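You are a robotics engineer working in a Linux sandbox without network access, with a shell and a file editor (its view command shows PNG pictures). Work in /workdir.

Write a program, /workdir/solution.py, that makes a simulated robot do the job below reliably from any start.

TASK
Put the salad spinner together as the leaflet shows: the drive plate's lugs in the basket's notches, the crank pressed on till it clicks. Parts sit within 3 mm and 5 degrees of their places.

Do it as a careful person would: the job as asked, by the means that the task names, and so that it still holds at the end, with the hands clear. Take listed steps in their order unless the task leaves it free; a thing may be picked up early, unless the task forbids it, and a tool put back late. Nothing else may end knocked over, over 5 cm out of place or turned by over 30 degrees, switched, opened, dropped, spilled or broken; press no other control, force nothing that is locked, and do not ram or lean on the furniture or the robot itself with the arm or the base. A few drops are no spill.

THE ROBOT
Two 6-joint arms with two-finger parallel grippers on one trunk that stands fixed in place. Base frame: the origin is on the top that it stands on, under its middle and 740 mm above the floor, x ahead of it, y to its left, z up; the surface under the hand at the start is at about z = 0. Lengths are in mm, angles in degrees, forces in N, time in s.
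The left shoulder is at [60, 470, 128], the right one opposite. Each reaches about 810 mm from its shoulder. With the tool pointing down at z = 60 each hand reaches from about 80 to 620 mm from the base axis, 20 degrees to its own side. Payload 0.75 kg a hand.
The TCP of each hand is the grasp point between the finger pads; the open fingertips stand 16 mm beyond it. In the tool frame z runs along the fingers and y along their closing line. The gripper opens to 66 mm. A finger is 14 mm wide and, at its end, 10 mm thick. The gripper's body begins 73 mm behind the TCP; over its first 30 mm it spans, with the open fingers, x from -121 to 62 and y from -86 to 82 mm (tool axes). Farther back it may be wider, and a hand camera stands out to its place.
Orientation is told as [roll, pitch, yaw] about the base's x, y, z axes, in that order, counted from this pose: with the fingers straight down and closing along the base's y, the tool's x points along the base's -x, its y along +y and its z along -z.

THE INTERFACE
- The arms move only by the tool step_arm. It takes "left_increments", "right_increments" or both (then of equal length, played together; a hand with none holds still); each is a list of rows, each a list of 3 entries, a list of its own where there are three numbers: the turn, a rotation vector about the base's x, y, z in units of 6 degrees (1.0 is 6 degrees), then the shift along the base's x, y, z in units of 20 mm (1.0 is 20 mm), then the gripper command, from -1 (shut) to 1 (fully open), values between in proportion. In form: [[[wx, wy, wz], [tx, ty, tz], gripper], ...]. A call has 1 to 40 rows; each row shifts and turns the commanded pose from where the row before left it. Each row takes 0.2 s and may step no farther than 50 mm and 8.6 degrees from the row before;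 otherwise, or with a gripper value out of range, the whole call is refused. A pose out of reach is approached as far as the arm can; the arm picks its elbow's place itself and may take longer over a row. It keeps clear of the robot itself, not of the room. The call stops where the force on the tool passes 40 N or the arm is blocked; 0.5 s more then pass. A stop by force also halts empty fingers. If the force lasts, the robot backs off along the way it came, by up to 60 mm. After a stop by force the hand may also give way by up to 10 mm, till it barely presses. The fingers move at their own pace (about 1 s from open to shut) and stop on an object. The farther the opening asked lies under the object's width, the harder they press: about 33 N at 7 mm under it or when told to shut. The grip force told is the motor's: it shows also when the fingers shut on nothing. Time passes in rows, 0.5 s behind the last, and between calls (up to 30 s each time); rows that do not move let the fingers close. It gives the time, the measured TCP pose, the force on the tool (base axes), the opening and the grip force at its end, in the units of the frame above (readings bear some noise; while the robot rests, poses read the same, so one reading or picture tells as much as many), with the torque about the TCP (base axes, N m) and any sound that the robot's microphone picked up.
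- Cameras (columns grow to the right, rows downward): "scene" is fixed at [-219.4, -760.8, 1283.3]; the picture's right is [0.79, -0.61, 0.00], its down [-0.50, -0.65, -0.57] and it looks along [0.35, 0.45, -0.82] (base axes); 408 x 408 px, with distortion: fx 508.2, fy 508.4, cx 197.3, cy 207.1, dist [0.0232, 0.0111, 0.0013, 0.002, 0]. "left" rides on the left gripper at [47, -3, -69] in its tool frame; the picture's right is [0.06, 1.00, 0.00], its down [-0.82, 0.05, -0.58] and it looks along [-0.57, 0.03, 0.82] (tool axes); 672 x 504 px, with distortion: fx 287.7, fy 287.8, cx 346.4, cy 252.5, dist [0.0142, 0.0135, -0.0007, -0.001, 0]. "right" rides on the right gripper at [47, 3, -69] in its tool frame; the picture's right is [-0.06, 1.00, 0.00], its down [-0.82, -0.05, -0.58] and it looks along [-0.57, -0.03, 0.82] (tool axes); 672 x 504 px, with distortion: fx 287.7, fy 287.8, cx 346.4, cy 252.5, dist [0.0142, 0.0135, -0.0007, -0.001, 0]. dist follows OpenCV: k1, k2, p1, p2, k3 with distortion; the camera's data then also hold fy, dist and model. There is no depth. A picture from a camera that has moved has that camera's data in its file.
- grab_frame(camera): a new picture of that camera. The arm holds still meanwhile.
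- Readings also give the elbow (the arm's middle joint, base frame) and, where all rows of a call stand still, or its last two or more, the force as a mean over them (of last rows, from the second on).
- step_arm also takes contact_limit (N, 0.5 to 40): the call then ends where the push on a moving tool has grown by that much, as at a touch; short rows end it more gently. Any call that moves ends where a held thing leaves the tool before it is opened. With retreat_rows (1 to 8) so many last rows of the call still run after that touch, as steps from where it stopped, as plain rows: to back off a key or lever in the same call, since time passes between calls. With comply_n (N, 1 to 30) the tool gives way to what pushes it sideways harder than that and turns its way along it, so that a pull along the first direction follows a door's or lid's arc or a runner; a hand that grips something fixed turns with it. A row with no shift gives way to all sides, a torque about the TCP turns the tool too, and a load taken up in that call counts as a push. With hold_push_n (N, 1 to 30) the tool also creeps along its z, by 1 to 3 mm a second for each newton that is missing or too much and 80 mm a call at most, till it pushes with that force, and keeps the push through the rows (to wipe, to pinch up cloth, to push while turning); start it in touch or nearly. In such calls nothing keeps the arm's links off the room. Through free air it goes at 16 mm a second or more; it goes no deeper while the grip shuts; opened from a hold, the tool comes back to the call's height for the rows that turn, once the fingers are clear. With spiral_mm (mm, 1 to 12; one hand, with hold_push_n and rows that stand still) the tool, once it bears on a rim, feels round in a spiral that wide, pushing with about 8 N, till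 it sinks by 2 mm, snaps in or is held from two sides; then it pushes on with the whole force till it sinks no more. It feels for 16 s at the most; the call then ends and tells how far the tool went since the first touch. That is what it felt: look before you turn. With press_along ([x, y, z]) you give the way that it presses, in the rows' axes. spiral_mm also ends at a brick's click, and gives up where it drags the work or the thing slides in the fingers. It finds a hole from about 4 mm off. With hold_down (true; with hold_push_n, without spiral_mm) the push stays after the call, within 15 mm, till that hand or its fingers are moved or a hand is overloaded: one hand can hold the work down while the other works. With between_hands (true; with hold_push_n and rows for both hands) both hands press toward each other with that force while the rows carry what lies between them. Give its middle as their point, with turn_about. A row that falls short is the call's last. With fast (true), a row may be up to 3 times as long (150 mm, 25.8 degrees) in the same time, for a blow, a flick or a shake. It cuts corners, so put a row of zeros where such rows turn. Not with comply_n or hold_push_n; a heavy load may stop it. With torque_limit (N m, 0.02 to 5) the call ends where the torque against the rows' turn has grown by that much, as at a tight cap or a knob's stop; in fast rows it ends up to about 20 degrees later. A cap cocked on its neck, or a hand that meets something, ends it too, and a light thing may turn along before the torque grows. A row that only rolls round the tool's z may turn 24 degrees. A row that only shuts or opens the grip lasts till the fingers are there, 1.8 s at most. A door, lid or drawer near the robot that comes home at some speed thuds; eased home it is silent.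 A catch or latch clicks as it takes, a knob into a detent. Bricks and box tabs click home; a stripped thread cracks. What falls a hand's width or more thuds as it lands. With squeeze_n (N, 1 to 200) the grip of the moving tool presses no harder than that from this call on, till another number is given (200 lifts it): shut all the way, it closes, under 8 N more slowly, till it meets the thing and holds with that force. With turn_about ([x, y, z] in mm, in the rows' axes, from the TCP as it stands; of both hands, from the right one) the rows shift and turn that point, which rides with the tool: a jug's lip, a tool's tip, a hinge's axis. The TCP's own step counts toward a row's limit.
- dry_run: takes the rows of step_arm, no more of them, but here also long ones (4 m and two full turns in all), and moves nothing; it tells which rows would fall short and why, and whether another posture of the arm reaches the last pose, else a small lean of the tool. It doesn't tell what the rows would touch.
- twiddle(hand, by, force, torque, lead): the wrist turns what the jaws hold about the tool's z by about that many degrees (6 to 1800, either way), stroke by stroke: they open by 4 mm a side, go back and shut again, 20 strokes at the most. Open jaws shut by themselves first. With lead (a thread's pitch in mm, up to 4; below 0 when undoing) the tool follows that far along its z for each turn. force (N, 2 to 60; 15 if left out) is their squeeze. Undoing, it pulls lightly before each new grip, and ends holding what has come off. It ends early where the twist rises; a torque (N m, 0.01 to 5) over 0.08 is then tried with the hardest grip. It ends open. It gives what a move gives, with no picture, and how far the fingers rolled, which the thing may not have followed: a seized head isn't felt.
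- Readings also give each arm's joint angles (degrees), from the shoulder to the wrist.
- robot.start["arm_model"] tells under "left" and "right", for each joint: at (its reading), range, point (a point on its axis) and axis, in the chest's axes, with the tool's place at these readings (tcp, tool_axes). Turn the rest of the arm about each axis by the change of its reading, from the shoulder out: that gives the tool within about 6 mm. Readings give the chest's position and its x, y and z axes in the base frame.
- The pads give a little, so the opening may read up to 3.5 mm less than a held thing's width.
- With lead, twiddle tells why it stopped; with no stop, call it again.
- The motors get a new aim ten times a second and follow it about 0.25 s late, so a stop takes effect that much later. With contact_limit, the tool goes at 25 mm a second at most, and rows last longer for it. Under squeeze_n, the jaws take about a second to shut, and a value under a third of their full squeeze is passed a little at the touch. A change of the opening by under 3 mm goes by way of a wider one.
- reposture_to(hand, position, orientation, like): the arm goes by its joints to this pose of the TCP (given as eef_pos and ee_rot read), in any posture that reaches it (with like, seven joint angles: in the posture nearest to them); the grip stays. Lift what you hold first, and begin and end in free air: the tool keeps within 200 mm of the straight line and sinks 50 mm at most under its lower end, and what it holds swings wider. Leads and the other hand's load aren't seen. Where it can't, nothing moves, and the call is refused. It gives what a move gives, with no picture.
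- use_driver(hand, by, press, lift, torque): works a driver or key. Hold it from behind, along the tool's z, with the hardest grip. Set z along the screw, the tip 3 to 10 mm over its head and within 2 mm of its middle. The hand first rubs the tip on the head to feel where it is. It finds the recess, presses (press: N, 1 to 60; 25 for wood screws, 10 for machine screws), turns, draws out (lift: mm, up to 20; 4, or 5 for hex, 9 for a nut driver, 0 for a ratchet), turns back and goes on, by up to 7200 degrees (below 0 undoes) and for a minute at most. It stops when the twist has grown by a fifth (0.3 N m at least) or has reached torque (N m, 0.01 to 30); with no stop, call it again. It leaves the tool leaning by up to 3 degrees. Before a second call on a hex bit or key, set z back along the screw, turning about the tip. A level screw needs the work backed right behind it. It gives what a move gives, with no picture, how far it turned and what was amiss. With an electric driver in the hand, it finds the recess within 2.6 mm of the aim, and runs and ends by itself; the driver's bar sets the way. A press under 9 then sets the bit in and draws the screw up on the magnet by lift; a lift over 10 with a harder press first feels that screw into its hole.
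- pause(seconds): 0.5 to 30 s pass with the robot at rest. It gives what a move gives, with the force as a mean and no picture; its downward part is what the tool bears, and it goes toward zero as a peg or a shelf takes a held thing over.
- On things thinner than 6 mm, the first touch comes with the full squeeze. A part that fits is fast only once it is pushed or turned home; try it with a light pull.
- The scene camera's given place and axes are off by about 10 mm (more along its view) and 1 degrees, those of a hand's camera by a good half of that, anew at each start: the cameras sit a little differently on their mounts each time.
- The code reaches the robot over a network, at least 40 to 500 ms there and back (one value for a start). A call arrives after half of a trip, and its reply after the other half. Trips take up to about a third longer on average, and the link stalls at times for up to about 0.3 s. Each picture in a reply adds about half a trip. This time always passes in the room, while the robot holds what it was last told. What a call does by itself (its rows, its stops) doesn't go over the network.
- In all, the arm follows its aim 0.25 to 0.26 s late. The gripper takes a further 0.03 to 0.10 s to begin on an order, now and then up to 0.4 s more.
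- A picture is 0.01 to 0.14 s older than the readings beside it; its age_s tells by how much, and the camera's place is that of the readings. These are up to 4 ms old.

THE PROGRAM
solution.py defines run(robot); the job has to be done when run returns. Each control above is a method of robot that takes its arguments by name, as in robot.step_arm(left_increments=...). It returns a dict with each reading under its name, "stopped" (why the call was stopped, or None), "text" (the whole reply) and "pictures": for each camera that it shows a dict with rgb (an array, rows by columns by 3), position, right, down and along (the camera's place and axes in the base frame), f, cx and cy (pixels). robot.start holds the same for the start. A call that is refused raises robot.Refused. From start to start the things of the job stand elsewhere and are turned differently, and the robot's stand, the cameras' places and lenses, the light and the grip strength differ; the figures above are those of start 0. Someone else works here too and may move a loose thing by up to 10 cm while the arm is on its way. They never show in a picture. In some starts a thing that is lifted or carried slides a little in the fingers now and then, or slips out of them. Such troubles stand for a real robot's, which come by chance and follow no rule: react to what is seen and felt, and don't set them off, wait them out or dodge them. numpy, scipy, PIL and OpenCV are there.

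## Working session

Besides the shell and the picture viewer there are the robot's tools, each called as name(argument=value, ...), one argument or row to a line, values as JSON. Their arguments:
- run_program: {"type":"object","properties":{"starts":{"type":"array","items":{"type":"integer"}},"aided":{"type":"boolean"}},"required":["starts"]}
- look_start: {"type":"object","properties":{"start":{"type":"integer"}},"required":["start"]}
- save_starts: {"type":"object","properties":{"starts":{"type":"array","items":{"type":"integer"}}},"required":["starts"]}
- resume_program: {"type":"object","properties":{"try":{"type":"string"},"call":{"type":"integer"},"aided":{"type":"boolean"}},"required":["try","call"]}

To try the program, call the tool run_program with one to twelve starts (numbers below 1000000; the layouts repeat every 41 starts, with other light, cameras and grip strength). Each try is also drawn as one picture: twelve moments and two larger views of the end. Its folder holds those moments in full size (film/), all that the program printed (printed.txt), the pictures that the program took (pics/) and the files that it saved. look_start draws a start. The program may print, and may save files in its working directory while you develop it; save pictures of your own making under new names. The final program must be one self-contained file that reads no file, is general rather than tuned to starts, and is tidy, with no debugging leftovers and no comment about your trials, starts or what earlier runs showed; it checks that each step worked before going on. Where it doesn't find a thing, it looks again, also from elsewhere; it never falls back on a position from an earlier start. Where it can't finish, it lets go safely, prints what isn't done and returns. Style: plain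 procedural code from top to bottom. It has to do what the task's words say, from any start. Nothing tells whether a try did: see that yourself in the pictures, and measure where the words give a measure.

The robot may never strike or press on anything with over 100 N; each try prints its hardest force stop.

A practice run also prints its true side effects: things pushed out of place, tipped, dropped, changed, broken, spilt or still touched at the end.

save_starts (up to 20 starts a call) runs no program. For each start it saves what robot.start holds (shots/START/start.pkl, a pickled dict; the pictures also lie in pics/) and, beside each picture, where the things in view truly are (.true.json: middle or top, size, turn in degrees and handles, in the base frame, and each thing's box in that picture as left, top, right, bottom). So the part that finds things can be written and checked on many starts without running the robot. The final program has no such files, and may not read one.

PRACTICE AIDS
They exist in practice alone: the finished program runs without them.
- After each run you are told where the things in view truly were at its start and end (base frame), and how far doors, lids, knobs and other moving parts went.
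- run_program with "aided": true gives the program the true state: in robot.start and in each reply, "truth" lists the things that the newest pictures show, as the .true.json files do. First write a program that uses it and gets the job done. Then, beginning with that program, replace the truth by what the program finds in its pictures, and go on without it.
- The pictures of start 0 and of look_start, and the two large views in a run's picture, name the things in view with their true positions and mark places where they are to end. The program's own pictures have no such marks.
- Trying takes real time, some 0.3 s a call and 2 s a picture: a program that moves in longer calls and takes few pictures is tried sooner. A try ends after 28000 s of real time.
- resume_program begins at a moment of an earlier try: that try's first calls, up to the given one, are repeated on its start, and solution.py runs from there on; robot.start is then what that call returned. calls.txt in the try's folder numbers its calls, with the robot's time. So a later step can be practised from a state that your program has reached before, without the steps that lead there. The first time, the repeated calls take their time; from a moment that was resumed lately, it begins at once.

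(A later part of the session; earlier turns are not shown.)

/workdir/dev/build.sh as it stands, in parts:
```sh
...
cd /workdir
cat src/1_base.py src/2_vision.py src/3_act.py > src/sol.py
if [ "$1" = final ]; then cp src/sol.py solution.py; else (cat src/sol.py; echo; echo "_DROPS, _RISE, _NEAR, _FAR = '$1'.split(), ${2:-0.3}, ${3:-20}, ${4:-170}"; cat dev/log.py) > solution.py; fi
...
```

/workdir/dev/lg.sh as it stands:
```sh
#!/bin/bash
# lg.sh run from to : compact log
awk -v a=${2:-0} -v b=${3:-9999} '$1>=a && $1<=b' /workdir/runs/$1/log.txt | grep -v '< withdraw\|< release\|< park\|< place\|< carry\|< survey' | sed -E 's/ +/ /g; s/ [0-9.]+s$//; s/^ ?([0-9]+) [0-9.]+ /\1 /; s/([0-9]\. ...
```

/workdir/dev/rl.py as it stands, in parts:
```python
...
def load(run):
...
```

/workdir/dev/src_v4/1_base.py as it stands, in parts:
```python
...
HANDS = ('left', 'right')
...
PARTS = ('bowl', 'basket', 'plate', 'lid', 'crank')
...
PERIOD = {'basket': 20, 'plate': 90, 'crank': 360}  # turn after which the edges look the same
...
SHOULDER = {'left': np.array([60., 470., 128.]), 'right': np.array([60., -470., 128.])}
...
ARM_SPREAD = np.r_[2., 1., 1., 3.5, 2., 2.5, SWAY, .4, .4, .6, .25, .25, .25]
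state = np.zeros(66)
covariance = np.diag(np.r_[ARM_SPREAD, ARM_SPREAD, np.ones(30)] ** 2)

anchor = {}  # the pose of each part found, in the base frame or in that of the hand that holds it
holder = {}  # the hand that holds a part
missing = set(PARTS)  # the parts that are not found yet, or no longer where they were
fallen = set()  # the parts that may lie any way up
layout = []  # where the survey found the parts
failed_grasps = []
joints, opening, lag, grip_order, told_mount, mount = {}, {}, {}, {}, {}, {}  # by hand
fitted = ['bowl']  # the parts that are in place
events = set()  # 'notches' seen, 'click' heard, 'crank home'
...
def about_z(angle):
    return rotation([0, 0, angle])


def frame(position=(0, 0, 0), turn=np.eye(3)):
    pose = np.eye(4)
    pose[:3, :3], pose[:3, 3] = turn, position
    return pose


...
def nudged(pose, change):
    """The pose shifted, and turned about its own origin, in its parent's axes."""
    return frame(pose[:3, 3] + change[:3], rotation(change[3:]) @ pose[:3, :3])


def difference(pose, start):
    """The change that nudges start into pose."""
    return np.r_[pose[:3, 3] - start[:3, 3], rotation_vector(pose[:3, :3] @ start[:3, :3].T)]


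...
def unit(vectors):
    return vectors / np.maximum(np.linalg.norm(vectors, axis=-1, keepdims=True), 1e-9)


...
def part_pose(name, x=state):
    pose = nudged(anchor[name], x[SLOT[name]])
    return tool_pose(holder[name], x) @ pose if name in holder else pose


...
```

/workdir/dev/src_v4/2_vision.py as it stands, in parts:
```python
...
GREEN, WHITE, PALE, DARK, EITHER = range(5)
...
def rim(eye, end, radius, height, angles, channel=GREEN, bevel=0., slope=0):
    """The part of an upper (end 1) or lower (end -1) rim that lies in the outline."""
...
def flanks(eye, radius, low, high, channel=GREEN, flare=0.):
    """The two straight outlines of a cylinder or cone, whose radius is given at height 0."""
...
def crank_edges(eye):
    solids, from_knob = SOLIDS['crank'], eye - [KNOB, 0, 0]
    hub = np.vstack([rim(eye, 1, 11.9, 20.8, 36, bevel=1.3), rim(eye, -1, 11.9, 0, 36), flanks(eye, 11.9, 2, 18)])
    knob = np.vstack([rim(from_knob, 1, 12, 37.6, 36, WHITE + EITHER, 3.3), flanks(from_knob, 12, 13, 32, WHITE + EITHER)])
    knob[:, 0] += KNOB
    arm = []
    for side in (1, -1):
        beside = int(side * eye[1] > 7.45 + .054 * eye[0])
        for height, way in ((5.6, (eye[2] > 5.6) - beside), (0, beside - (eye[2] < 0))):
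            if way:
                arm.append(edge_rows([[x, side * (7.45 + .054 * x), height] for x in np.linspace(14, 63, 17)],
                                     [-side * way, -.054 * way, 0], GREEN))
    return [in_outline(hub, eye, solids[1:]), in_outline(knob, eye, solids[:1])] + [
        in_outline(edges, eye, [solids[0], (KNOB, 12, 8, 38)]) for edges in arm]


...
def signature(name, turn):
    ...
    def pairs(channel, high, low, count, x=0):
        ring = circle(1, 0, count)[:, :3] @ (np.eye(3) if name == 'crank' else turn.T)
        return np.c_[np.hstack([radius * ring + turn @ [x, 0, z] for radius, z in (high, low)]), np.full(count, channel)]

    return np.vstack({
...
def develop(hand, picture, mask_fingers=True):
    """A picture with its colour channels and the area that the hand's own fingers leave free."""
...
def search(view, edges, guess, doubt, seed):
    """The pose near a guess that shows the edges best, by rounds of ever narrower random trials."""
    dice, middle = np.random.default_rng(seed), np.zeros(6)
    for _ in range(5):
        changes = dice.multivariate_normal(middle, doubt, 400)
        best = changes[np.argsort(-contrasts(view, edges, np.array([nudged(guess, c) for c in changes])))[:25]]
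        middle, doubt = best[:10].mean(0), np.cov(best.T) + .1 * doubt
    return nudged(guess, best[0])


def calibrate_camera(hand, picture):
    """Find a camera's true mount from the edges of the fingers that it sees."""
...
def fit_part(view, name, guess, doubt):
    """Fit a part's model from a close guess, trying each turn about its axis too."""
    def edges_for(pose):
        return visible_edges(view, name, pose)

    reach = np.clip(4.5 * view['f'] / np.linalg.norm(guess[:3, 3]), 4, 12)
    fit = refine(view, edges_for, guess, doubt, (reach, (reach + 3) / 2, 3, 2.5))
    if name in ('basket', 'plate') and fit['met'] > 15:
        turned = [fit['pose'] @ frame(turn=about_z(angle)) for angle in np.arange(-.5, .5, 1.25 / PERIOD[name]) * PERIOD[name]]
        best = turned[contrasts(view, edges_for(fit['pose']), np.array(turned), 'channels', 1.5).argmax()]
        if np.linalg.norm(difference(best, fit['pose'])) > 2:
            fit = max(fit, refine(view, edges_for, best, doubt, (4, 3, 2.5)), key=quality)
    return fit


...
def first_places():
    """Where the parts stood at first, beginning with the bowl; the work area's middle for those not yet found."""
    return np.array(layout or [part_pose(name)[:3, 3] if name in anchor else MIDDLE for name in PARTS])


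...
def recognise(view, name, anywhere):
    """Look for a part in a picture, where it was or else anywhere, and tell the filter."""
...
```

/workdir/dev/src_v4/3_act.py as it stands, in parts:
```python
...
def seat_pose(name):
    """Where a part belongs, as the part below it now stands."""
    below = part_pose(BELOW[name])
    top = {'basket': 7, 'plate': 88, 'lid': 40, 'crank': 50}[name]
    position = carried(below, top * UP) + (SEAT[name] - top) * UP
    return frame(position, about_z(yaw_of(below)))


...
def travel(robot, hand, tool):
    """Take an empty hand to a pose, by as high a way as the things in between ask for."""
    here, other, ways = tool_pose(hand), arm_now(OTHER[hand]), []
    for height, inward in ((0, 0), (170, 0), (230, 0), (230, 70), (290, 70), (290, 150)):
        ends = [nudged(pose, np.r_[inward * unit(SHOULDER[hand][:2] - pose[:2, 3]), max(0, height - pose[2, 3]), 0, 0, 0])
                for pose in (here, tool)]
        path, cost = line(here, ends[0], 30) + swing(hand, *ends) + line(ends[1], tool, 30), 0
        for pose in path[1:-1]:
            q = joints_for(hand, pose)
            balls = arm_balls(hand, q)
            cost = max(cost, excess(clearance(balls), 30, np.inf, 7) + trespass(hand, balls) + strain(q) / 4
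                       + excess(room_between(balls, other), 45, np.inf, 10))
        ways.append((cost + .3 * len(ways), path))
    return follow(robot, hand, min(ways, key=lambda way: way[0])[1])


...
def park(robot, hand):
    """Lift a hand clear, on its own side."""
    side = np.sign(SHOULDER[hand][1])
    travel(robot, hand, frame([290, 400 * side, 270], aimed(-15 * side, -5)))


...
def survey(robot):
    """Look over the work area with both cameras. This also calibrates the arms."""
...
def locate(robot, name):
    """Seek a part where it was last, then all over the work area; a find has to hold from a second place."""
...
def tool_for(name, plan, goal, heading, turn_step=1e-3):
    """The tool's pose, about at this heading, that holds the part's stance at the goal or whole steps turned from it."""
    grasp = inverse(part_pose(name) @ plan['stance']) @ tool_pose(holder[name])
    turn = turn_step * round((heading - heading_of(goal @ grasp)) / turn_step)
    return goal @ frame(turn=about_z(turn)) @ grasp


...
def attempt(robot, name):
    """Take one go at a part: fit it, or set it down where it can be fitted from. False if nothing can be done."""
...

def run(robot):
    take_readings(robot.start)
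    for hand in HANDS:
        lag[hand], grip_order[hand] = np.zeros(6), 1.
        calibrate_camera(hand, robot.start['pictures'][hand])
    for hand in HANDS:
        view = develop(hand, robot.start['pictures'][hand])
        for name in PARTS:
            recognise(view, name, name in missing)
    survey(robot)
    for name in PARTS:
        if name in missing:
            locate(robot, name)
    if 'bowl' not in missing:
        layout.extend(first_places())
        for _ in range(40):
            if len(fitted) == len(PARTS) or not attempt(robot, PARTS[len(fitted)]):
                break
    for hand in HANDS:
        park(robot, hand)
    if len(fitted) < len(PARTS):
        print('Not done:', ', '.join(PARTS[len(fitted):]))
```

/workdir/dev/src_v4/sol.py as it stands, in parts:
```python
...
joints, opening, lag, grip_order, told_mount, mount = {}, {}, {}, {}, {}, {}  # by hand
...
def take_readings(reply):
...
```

```bash
cd /workdir; dev/lg.sh 029_start35 78 98 | grep "plan_for\|SEE right lid\|\. right" | cut -c1-175 | tail -n 16; python3 - <<'E'
import pickle,sys
sys.path.insert(0,'src')
from sol import *
np.set_printoptions(precision=1,suppress=True)
c=pickle.load(open('runs/029_start35/calls.pkl','rb'))[0]
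for i in (96,97,98,125,126):
    r=c[i][2]; take_readings(r); print(i,joints['right'],r['right_joint angles'],np.array([np.r_[np.array(x[1])*20,np.array(x[0])*6] for x in c[i][1]['right_increments']]).sum(0))
print(c[0][2]['arm_model']['right'].keys() if isinstance(c[0][2]['arm_model']['right'],dict) else c[0][2]['arm_model']['right'])
print([j['range'] for j in c[0][2]['arm_model']['right']['joints']])
E
```

```text
82 . right 28 [ 218.9 -416.9 156.5] F [7.2 2.2 3.9] gap 65.5 
83 SEE right lid track 0.93/218 miss [-2. 0.3 -2.3 -0.2 0.6 -5.5] chi 4 (237.4 -375.8 5.8 y-3.8 t4.6) TRUE(234 -380 -2 y-13 t5)
84 . right 7 [ 224.7 -394.8 79. ] F [-1.8 -3.3 7.8] gap 65.5 
85 . right 3 [ 229. -394.6 81. ] F [-6.3 0.4 -1. ] gap 65.5 
86 SEE right lid track 0.93/191 miss [-0.2 -0. 0. 0. 0.1 -0.6] chi 0 (237.4 -375.8 5.9 y-3.7 t4.6) TRUE(234 -380 -2 y-13 t5)
87 . right 6 [ 229.3 -383.5 53.3] F [-0.7 -1.8 7. ] gap 65.5 
88 . right 3 [ 232.1 -384.8 52.7] F [-9.1 -1.1 0.4] gap 65.5 
89 SEE right lid track 0.88/180 miss [-0.3 0.1 0.1 0.1 0.1 -0.5] chi 0 (237.3 -375.8 6.0 y-3.7 t4.6) TRUE(234 -380 -2 y-13 t5)
90 . right 1 [ 233.8 -385.5 52.8] F [-3.5 1.6 0.1] gap 43.1 
91 . right 5 [ 234.4 -386.7 75.5] F [ 2.9 0. -11.8] gap 43.1 
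92 SEE right lid track 0.88/153 miss [ 3.1 0.1 0.2 0.5 -0. -0.8] chi 1 (240.1 -376.6 29.4 y-3.9 t4.9) TRUE(237 -381 21 y-13 t5)
93 . right 22 [ 247.5 -142.8 188.3] F [ 1.8 1.5 -8.6] gap 42.9 
94 SEE right lid track 0.81/152 miss [ 2.1 4.6 -0.1 7.3 -3.4 0.5] chi 32 (244.5 -134.4 140.1 y-10.7 t6.2) TRUE(243 -139 130 y-18 t6)
96 . right 11 [245.6 60.1 192.2] F [ -6.8 -20.1 -8.1] gap 42.8 
97 . right 3 [249.1 58.8 194.7] F [-0.7 -2. 0.3] gap 42.8 
98 . right 3 [249.2 58.8 194.5] F [-1.8 -1.9 0.4] gap 42.8 ['right hand out of reach, approached as far as the arm can']
96 [ 71.6  46.9  23.4  -2.7 104.1  -6.5] [71.6, 46.8, 0.0, 23.6, -2.7, 104.0, -6.5] [ -0.4 203.6  -6.2  -6.8   3.6   7.8]
97 [ 71.3  49.8  17.3  -2.9 107.8  -7.1] [71.3, 50.1, 0.0, 16.6, -2.9, 108.2, -7.2] [ 6.1 -2.   3.3 -0.6  0.  -0.5]
98 [ 71.3  50.3  16.3  -2.9 108.4  -7.1] [71.3, 50.1, 0.0, 16.6, -2.9, 108.2, -7.2] [-4.9  2.   0.8  0.1  0.4  0.4]
125 [73.3 26.6 62.  -8.2 70.5 10.7] [73.2, 26.6, 0.0, 62.1, -8.1, 70.5, 10.6] [ 92.1 175.3 -12.7  -1.1  -0.   -5.1]
126 [73.1 27.6 59.5 -8.  72.4 10.6] [73.1, 27.7, 0.0, 59.4, -8.1, 72.6, 10.6] [ 1.2  1.5  5.1 -0.3  0.1 -0.2]
dict_keys(['at', 'range', 'point', 'axis', 'slides', 'tcp', 'tool_axes'])Traceback (most recent call last):
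  File "<stdin>", line 9, in <module>
KeyError: 'joints'
```

```bash
cd /workdir; python3 - <<'E'
p='src/3_act.py'; s=open(p).read()
a=s.index("def run(robot):")
s=s[:a]+'''def get_ready(robot):
    """Begin with nothing known, calibrate the cameras, and take in the first pictures."""
    for record in (anchor, holder, fallen, layout, failed_grasps, events):
        record.clear()
    missing.update(PARTS)
    fitted[:] = ['bowl']
    state[:] = 0
    covariance[:] = np.diag(np.r_[ARM_SPREAD, ARM_SPREAD, np.ones(30)] ** 2)
    take_readings(robot.start)
    pictures = {hand: robot.start['pictures'][hand] for hand in HANDS}
    for hand in HANDS:
        lag[hand], grip_order[hand] = np.zeros(6), 1.
        if not calibrate_camera(hand, pictures[hand]):
            park(robot, hand)
            pictures[hand] = robot.grab_frame(camera=hand)['pictures'][hand]
            calibrate_camera(hand, pictures[hand])
    for hand in HANDS:
        view = develop(hand, pictures[hand])
        for name in PARTS:
            recognise(view, name, name in missing)


def run(robot):
    get_ready(robot)
    survey(robot)
    for name in PARTS:
        if name in missing:
            locate(robot, name)
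    if 'bowl' not in missing:
        layout.extend(first_places())
        for _ in range(40):
            if len(fitted) == len(PARTS) or not attempt(robot, PARTS[len(fitted)]):
                break
    for hand in HANDS:
        park(robot, hand)
    if len(fitted) < len(PARTS):
        print('Not in place:', ', '.join(PARTS[len(fitted):]))
    elif 'crank' in missing or np.linalg.norm(difference(part_pose('crank'), seat_pose('crank'))[:3]) > 6:
        print('The crank has clicked, but it was not seen on its seat afterwards.')
    else:
        print('The salad spinner is put together.')
'''
open(p,'w').write(s)
p='src/1_base.py'; s=open(p).read()
s=s.replace("""state = np.zeros(66)
covariance = np.diag(np.r_[ARM_SPREAD, ARM_SPREAD, np.ones(30)] ** 2)
""","""state, covariance = np.zeros(66), np.zeros((66, 66))
""")
s=s.replace("missing = set(PARTS)  #","missing = set()  #").replace("fitted = ['bowl']  #","fitted = []  #")
s=s.replace("failed_grasps = []\n","failed_grasps = []  # tool poses at which a grip came to nothing\n")
open(p,'w').write(s)
p='src/2_vision.py'; s=open(p).read()
s=s.replace("by rounds of ever narrower random trials","by rounds of ever narrower random samples")
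open(p,'w').write(s)
E
dev/build.sh "basket plate lid" 0.5 20 200; awk 'length>120{print FILENAME": "FNR": "length}' src/[123]*.py; python3 -m pyflakes src/sol.py 2>&1 | head; python3 - <<'E'
import ast,re
s=open('/workdir/src/sol.py').read(); t=ast.parse(s)
names=[n.name for n in t.body if isinstance(n,ast.FunctionDef)]+[x.id for n in t.body if isinstance(n,ast.Assign) for tt in n.targets for x in ast.walk(tt) if isinstance(x,ast.Name)]
print([n for n in names if len(re.findall(r'\b'+n+r'\b',s))<2])
E
```

```text
built
src/2_vision.py: 101: 123
src/2_vision.py: 127: 121
src/2_vision.py: 315: 127
src/3_act.py: 320: 122
src/3_act.py: 530: 121
python3.13: No module named pyflakes
['run']
```

```bash
cd /workdir; python3 - <<'E'
def rep(p,old,new):
    s=open(p).read(); assert old in s,old; open(p,'w').write(s.replace(old,new))
p='src/2_vision.py'
rep(p,"""    knob = np.vstack([rim(from_knob, 1, 12, 37.6, 36, WHITE + EITHER, 3.3), flanks(from_knob, 12, 13, 32, WHITE + EITHER)])
""","""    knob = np.vstack([rim(from_knob, 1, 12, 37.6, 36, WHITE + EITHER, 3.3),
                      flanks(from_knob, 12, 13, 32, WHITE + EITHER)])
""")
rep(p,"""        return np.c_[np.hstack([radius * ring + turn @ [x, 0, z] for radius, z in (high, low)]), np.full(count, channel)]
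""","""        ends = [radius * ring + turn @ [x, 0, z] for radius, z in (high, low)]
        return np.c_[np.hstack(ends), np.full(count, channel)]
""")
rep(p,"""        turned = [fit['pose'] @ frame(turn=about_z(angle)) for angle in np.arange(-.5, .5, 1.25 / PERIOD[name]) * PERIOD[name]]
""","""        half = PERIOD[name] / 2
        turned = [fit['pose'] @ frame(turn=about_z(angle)) for angle in np.arange(-half, half, 1.25)]
""")
p='src/3_act.py'
rep(p,"""        ends = [nudged(pose, np.r_[inward * unit(SHOULDER[hand][:2] - pose[:2, 3]), max(0, height - pose[2, 3]), 0, 0, 0])
                for pose in (here, tool)]
""","""        ends = [frame(np.r_[inward * unit(SHOULDER[hand][:2] - pose[:2, 3]), max(0, height - pose[2, 3])]) @ pose
                for pose in (here, tool)]
""")
rep(p,'''"""The tool's pose, about at this heading, that holds the part's stance at the goal or whole steps turned from it."""''','''"""The tool's pose, about at this heading, that holds the stance at the goal or whole steps turned from it."""''')
E
dev/build.sh "basket plate lid" 0.5 20 200; awk 'length>120{print FILENAME": "FNR": "length}' src/[123]*.py
```

```text
built
```

run_program(
  starts=[38,39,4,5,7,8],
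  aided=true,
)

```text
start 38: the program ran to its end; ended at 659 s after 293 calls; force stops 0; side effects: none; picture: runs/030_start38/film.png
truly, at the start (base frame, mm): spinner bowl middle [310.0, 66.0, 43.0], turned -92.0 degrees; spinner basket middle [250.0, 276.0, 52.0], turned -90.0 degrees; drive plate middle [289.0, -132.0, 31.0], turned -100.0 degrees; spinner lid middle [261.0, -369.0, 29.0], turned 123.0 degrees; spinner crank middle [269.0, 526.0, 19.0], turned -84.0 degrees; salad spinner leaflet middle [595.0, -12.0, 133.0], turned -90.0 degrees; blue cutting board middle [300.0, -242.0, 4.0], turned -90.0 degrees; cream cutting board middle [317.0, 326.0, 4.0], turned -89.0 degrees
truly, at the end (base frame, mm): spinner bowl middle [312.0, 85.0, 43.0], turned -99.0 degrees; spinner basket middle [312.0, 86.0, 51.0], turned -87.0 degrees; spinner lid middle [312.0, 86.0, 99.0], turned 143.0 degrees; spinner crank middle [339.0, 79.0, 140.0], turned -103.0 degrees; grater housing middle [370.0, -560.0, 76.0], turned -90.0 degrees; cream cutting board middle [317.0, 326.0, 4.0], turned -89.0 degrees; grater crank middle [256.0, -545.0, 12.0], turned 162.0 degrees; blue cutting board middle [300.0, -242.0, 4.0], turned -90.0 degrees
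The basket has slipped out of the fingers.
The basket is in place.
The plate has slipped out of the fingers.
The plate is in place.
The lid has slipped out of the fingers.
The lid is in place.
The crank is in place.
The salad spinner is put together.

start 39: the program ran to its end; ended at 530 s after 223 calls; force stops 0; side effects: none; picture: runs/030_start39/film.png
truly, at the start (base frame, mm): spinner bowl middle [325.0, 15.0, 43.0], turned -89.0 degrees; spinner basket middle [250.0, 296.0, 52.0], turned 71.0 degrees; drive plate middle [228.0, -175.0, 31.0], turned 95.0 degrees; spinner lid middle [279.0, -394.0, 29.0], turned -102.0 degrees; spinner crank middle [384.0, 379.0, 27.0], turned -115.0 degrees; cream cutting board middle [289.0, 310.0, 4.0], turned -107.0 degrees; blue cutting board middle [299.0, -304.0, 4.0], turned -102.0 degrees; salad spinner leaflet middle [584.0, -16.0, 133.0], turned -95.0 degrees
truly, at the end (base frame, mm): spinner bowl middle [325.0, 14.0, 43.0], turned -89.0 degrees; spinner basket middle [326.0, 14.0, 51.0], turned 81.0 degrees; spinner lid middle [325.0, 13.0, 99.0], turned -113.0 degrees; spinner crank middle [350.0, 2.0, 140.0], turned -113.0 degrees; blue cutting board middle [299.0, -304.0, 4.0], turned -102.0 degrees; cream cutting board middle [289.0, 310.0, 4.0], turned -107.0 degrees; grater housing middle [370.0, -610.0, 76.0], turned -90.0 degrees; grater crank middle [256.0, -595.0, 12.0], turned 162.0 degrees
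The basket has slipped out of the fingers.
The basket is in place.
The plate has slipped out of the fingers.
The plate is in place.
The lid has slipped out of the fingers.
The lid is in place.
The crank is in place.
The salad spinner is put together.

start 4: the program ran to its end; ended at 627 s after 296 calls; force stops 0; side effects: none; picture: runs/030_start4/film.png
truly, at the start (base frame, mm): spinner bowl middle [284.0, 5.0, 43.0], turned -90.0 degrees; spinner basket middle [275.0, 227.0, 52.0], turned 32.0 degrees; drive plate middle [299.0, -207.0, 31.0], turned 95.0 degrees; spinner lid middle [338.0, -448.0, 29.0], turned -95.0 degrees; spinner crank middle [325.0, 477.0, 19.0], turned -137.0 degrees; cream cutting board middle [315.0, 275.0, 4.0], turned -92.0 degrees; blue cutting board middle [310.0, -297.0, 4.0], turned -89.0 degrees; salad spinner leaflet middle [596.0, 80.0, 133.0], turned -97.0 degrees
truly, at the end (base frame, mm): spinner bowl middle [295.0, 19.0, 43.0], turned -90.0 degrees; spinner basket middle [295.0, 19.0, 51.0], turned 43.0 degrees; spinner lid middle [293.0, 18.0, 99.0], turned -107.0 degrees; spinner crank middle [312.0, -2.0, 140.0], turned -137.0 degrees; blue cutting board middle [310.0, -297.0, 4.0], turned -89.0 degrees; cream cutting board middle [315.0, 275.0, 4.0], turned -92.0 degrees; grater housing middle [370.0, -610.0, 76.0], turned -90.0 degrees; grater crank middle [256.0, -595.0, 12.0], turned 162.0 degrees
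The basket has slipped out of the fingers.
The basket has slipped out of the fingers.
The basket is in place.
The plate has slipped out of the fingers.
The plate is in place.
The lid has slipped out of the fingers.
The lid is in place.
The crank is in place.
The salad spinner is put together.

start 5: the program ran to its end; ended at 761 s after 115 calls; force stops 0; side effects: none; picture: runs/030_start5/film.png
truly, at the start (base frame, mm): spinner bowl middle [298.0, 110.0, 43.0], turned -83.0 degrees; spinner basket middle [323.0, 314.0, 52.0], turned 176.0 degrees; drive plate middle [211.0, -98.0, 31.0], turned 0.0 degrees; spinner lid middle [230.0, -320.0, 28.0], turned 157.0 degrees; spinner crank middle [279.0, 526.0, 27.0], turned -107.0 degrees; blue cutting board middle [310.0, -195.0, 4.0], turned -90.0 degrees; cream cutting board middle [304.0, 393.0, 4.0], turned -88.0 degrees; salad spinner leaflet middle [560.0, 168.0, 133.0], turned -84.0 degrees
truly, at the end (base frame, mm): spinner bowl middle [298.0, 110.0, 43.0], turned -83.0 degrees; spinner basket middle [316.0, 178.0, 129.0], turned -168.0 degrees; drive plate middle [211.0, -98.0, 31.0], turned 0.0 degrees; spinner lid middle [230.0, -320.0, 28.0], turned 157.0 degrees; spinner crank middle [279.0, 526.0, 27.0], turned -107.0 degrees; grater housing middle [370.0, -510.0, 76.0], turned -90.0 degrees; cream cutting board middle [304.0, 393.0, 4.0], turned -88.0 degrees; grater crank middle [256.0, -495.0, 12.0], turned 162.0 degrees; blue cutting board middle [310.0, -195.0, 4.0], turned -90.0 degrees; salad spinner leaflet middle [560.0, 168.0, 133.0], turned -84.0 degrees; cheese grater leaflet middle [594.0, -640.0, 133.0], turned -90.0 degrees; cheddar cube middle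 [360.0, -755.0, 24.0], turned -82.0 degrees; small cheese slab middle [360.0, -755.0, 3.0], turned -90.0 degrees
The basket has slipped out of the fingers.
The basket is not to be found.
Not in place: basket, plate, lid, crank

start 7: the program ran to its end; ended at 478 s after 204 calls; force stops 0; side effects: none; picture: runs/030_start7/film.png
truly, at the start (base frame, mm): spinner bowl middle [325.0, 26.0, 43.0], turned -95.0 degrees; spinner basket middle [251.0, 216.0, 52.0], turned 178.0 degrees; drive plate middle [287.0, -188.0, 31.0], turned -96.0 degrees; spinner lid middle [274.0, -404.0, 29.0], turned 79.0 degrees; spinner crank middle [372.0, 403.0, 27.0], turned 137.0 degrees; cream cutting board middle [298.0, 293.0, 4.0], turned -87.0 degrees; salad spinner leaflet middle [552.0, -86.0, 133.0], turned -90.0 degrees; blue cutting board middle [305.0, -297.0, 4.0], turned -86.0 degrees
truly, at the end (base frame, mm): spinner bowl middle [325.0, 26.0, 43.0], turned -95.0 degrees; spinner basket middle [326.0, 26.0, 51.0], turned -177.0 degrees; spinner lid middle [326.0, 26.0, 99.0], turned 89.0 degrees; spinner crank middle [298.0, 25.0, 140.0], turned 93.0 degrees; blue cutting board middle [305.0, -297.0, 4.0], turned -86.0 degrees; cream cutting board middle [298.0, 293.0, 4.0], turned -87.0 degrees; grater housing middle [370.0, -610.0, 76.0], turned -90.0 degrees; grater crank middle [256.0, -595.0, 12.0], turned 162.0 degrees; salad spinner leaflet middle [552.0, -86.0, 133.0], turned -90.0 degrees
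The basket has slipped out of the fingers.
The basket is in place.
The plate has slipped out of the fingers.
The plate is in place.
The lid has slipped out of the fingers.
The lid is in place.
The crank is in place.
The salad spinner is put together.

start 8: the program ran to its end; ended at 464 s after 218 calls; force stops 0; side effects: none; picture: runs/030_start8/film.png
truly, at the start (base frame, mm): spinner bowl middle [335.0, -1.0, 43.0], turned 178.0 degrees; spinner basket middle [196.0, 263.0, 52.0], turned 0.0 degrees; drive plate middle [274.0, -236.0, 31.0], turned -116.0 degrees; spinner lid middle [281.0, -448.0, 29.0], turned -88.0 degrees; spinner crank middle [245.0, 430.0, 27.0], turned 37.0 degrees; blue cutting board middle [296.0, -297.0, 4.0], turned -89.0 degrees; salad spinner leaflet middle [584.0, -11.0, 133.0], turned -86.0 degrees; cream cutting board middle [251.0, 282.0, 4.0], turned -102.0 degrees
truly, at the end (base frame, mm): spinner bowl middle [335.0, -1.0, 43.0], turned 178.0 degrees; spinner basket middle [335.0, -1.0, 51.0], turned 80.0 degrees; spinner lid middle [334.0, 0.0, 99.0], turned -86.0 degrees; spinner crank middle [319.0, 23.0, 140.0], turned 34.0 degrees; blue cutting board middle [296.0, -297.0, 4.0], turned -89.0 degrees; grater housing middle [370.0, -610.0, 76.0], turned -90.0 degrees; cream cutting board middle [251.0, 282.0, 4.0], turned -102.0 degrees; grater crank middle [256.0, -595.0, 12.0], turned 162.0 degrees
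The basket has slipped out of the fingers.
The basket is in place.
The plate has slipped out of the fingers.
The plate is in place.
The lid has slipped out of the fingers.
The lid is in place.
The crank is in place.
The salad spinner is put together.
```

```bash
cd /workdir; python3 dev/chk.py 030; dev/lg.sh 030_start5 20 50 | grep -v '^[0-9]* \. \(left\|right\) [0-9]* \[[^]]*\] F \[[^]]*\] gap [0-9.]* *$' | cut -c1-170 | tail -n 22; python3 dev/rl.py /tmp/a.png 3 $(grep "not .* basket" runs/030_start5/log.txt | awk '$1>28{print "030_start5:"$1}' | head -6)
```

```text
030_start38 OK off [1, 0, 1, 0] | b 1 p 0 l 1 c 1 | attempts 15 locate 3 alignF 3 closeF 1 watchF 0 down 2 stop 3 reach 0 chi>15 5 
030_start39 OK off [1, 1, 1, 1] | b 1 p 1 l 1 c 1 | attempts 11 locate 3 alignF 2 closeF 0 watchF 0 down 0 stop 3 reach 0 chi>15 0 
030_start4 OK off [0, 1, 2, 2] | b 1 p 1 l 1 c 1 | attempts 15 locate 4 alignF 2 closeF 0 watchF 0 down 3 stop 4 reach 0 chi>15 6 
030_start5 BAD [np.float64(85.0), np.float64(8.0), np.float64(-3.0), np.float64(8.0)] off [70, 225, 435, 426] |  | attempts 2 locate 1 alignF 1 closeF 0 watchF 0 down 0 stop 1 reach 0 chi>15 0 
030_start7 OK off [1, 1, 1, 0] | b 1 p 1 l 0 c 0 | attempts 11 locate 3 alignF 0 closeF 0 watchF 0 down 0 stop 3 reach 0 chi>15 0 
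030_start8 OK off [0, 2, 1, 1] | b 1 p 0 l 1 c 1 | attempts 11 locate 3 alignF 1 closeF 0 watchF 0 down 0 stop 3 reach 0 chi>15 1 
25 carry basket 186 105.9
27 SEE left basket track 0.83/113 miss [ 0.1 -0. -0.4 -0. 0. -0.1] chi 0 (320.2 296.4 107.0 y26.9 t0.9) TRUE(324 296 106 y-153 t1)
28 SEE right basket track 0.80/93 miss [ 0.2 3.1 -0.4 0.3 -0.6 0.1] chi 3 (320.6 297.0 107.3 y26.9 t1.2) TRUE(324 296 107 y-153 t1)
28 SEE right bowl track 0.76/174 miss [ 0.2 -0.1 -0.2 0.1 -0.2 0.1] chi 1 (293.3 110.4 -0.1 y0.0 t0.1) TRUE(298 110 0 y-83 t0)
28 align basket 99.0 3
28 dropping basket at [28.1 56.4 97.1]
28 PROVOKED DROP basket
29 . left 5 [348.2 234.3 200.9] F [-4.9 5.5 -2.7] gap 0.2 STOPPED the held thing left the tool 
29 < align False cpu 0.0
30 < attempt True cpu 15.9
30 attempt basket
30 locate basket
32 not left basket detect 0.48/52 TRUE(316 178 85 y-168 t0)
32 park left
35 not right basket detect 0.55/74 TRUE(316 178 85 y-168 t0)
37 not left basket detect 0.58/81 TRUE(316 178 85 y-168 t0)
39 not right basket detect 0.55/62 TRUE(316 178 85 y-168 t0)
41 not left basket detect 0.43/77 TRUE(316 178 85 y-168 t0)
43 not left basket detect 0.43/203 TRUE(316 178 85 y-168 t0)
45 not left basket detect 0.42/225 TRUE(316 178 85 y-168 t0)
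47 not left basket detect 0.49/81 TRUE(316 178 85 y-168 t0)
49 not left basket detect 0.30/52 TRUE(316 178 85 y-168 t0)
```

View /tmp/a.png

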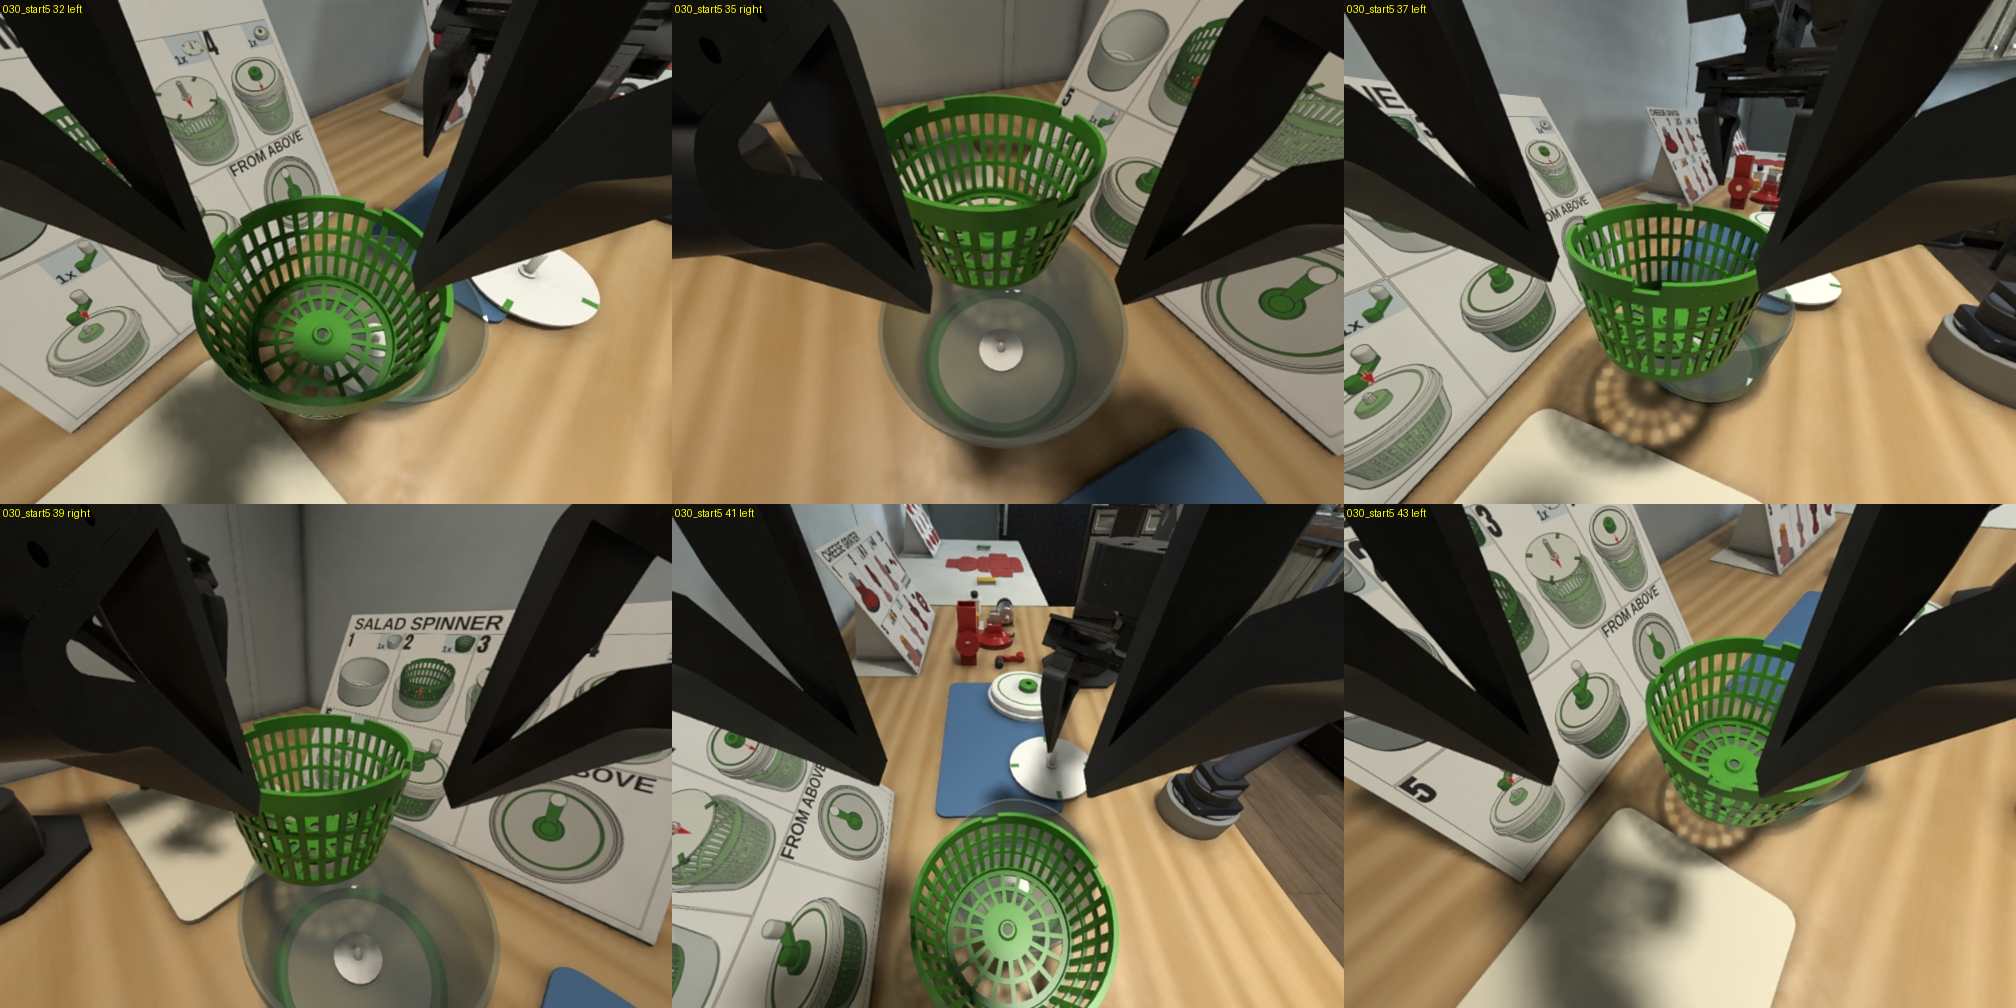

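```bash
cd /workdir; ls; ls dev; wc -l src/*.py; cat dev/build.sh
```

```text
dev
pics
runs
shots
solution.py
src
start0
base0.py
build.sh
chk.py
crop.py
drops.py
dry.py
eA.py
eB.py
eC.py
eD.py
eE.py
eF.py
fing.pkl
fing.py
fr1.py
fr2.py
kerr.py
kin.py
lg.sh
log.py
m1.py
m2.py
mont.py
moved.py
o_basket.pkl
o_bowl.pkl
o_crank.pkl
o_lid.pkl
o_plate.pkl
replay.py
resume.py
rl.py
slips.py
src_v1
src_v2
src_v3
src_v4
st2.sh
story.sh
sum.py
t.py
t_bowl.py
t_fall.py
t_false.py
t_plan.py
t_start.py
t_tight.py
v0.py
v1.py
v2.py
   312 src/1_base.py
   512 src/2_vision.py
   754 src/3_act.py
  1578 src/sol.py
  3156 total
#!/bin/bash
# build.sh [final | drops [share of drops during the rise]]
cd /workdir
cat src/1_base.py src/2_vision.py src/3_act.py > src/sol.py
if [ "$1" = final ]; then cp src/sol.py solution.py; else (cat src/sol.py; echo; echo "_DROPS, _RISE, _NEAR, _FAR = '$1'.split(), ${2:-0.3}, ${3:-20}, ${4:-170}"; cat dev/log.py) > solution.py; fi
python3 -c "import solution" && rm -rf __pycache__ && echo built
```

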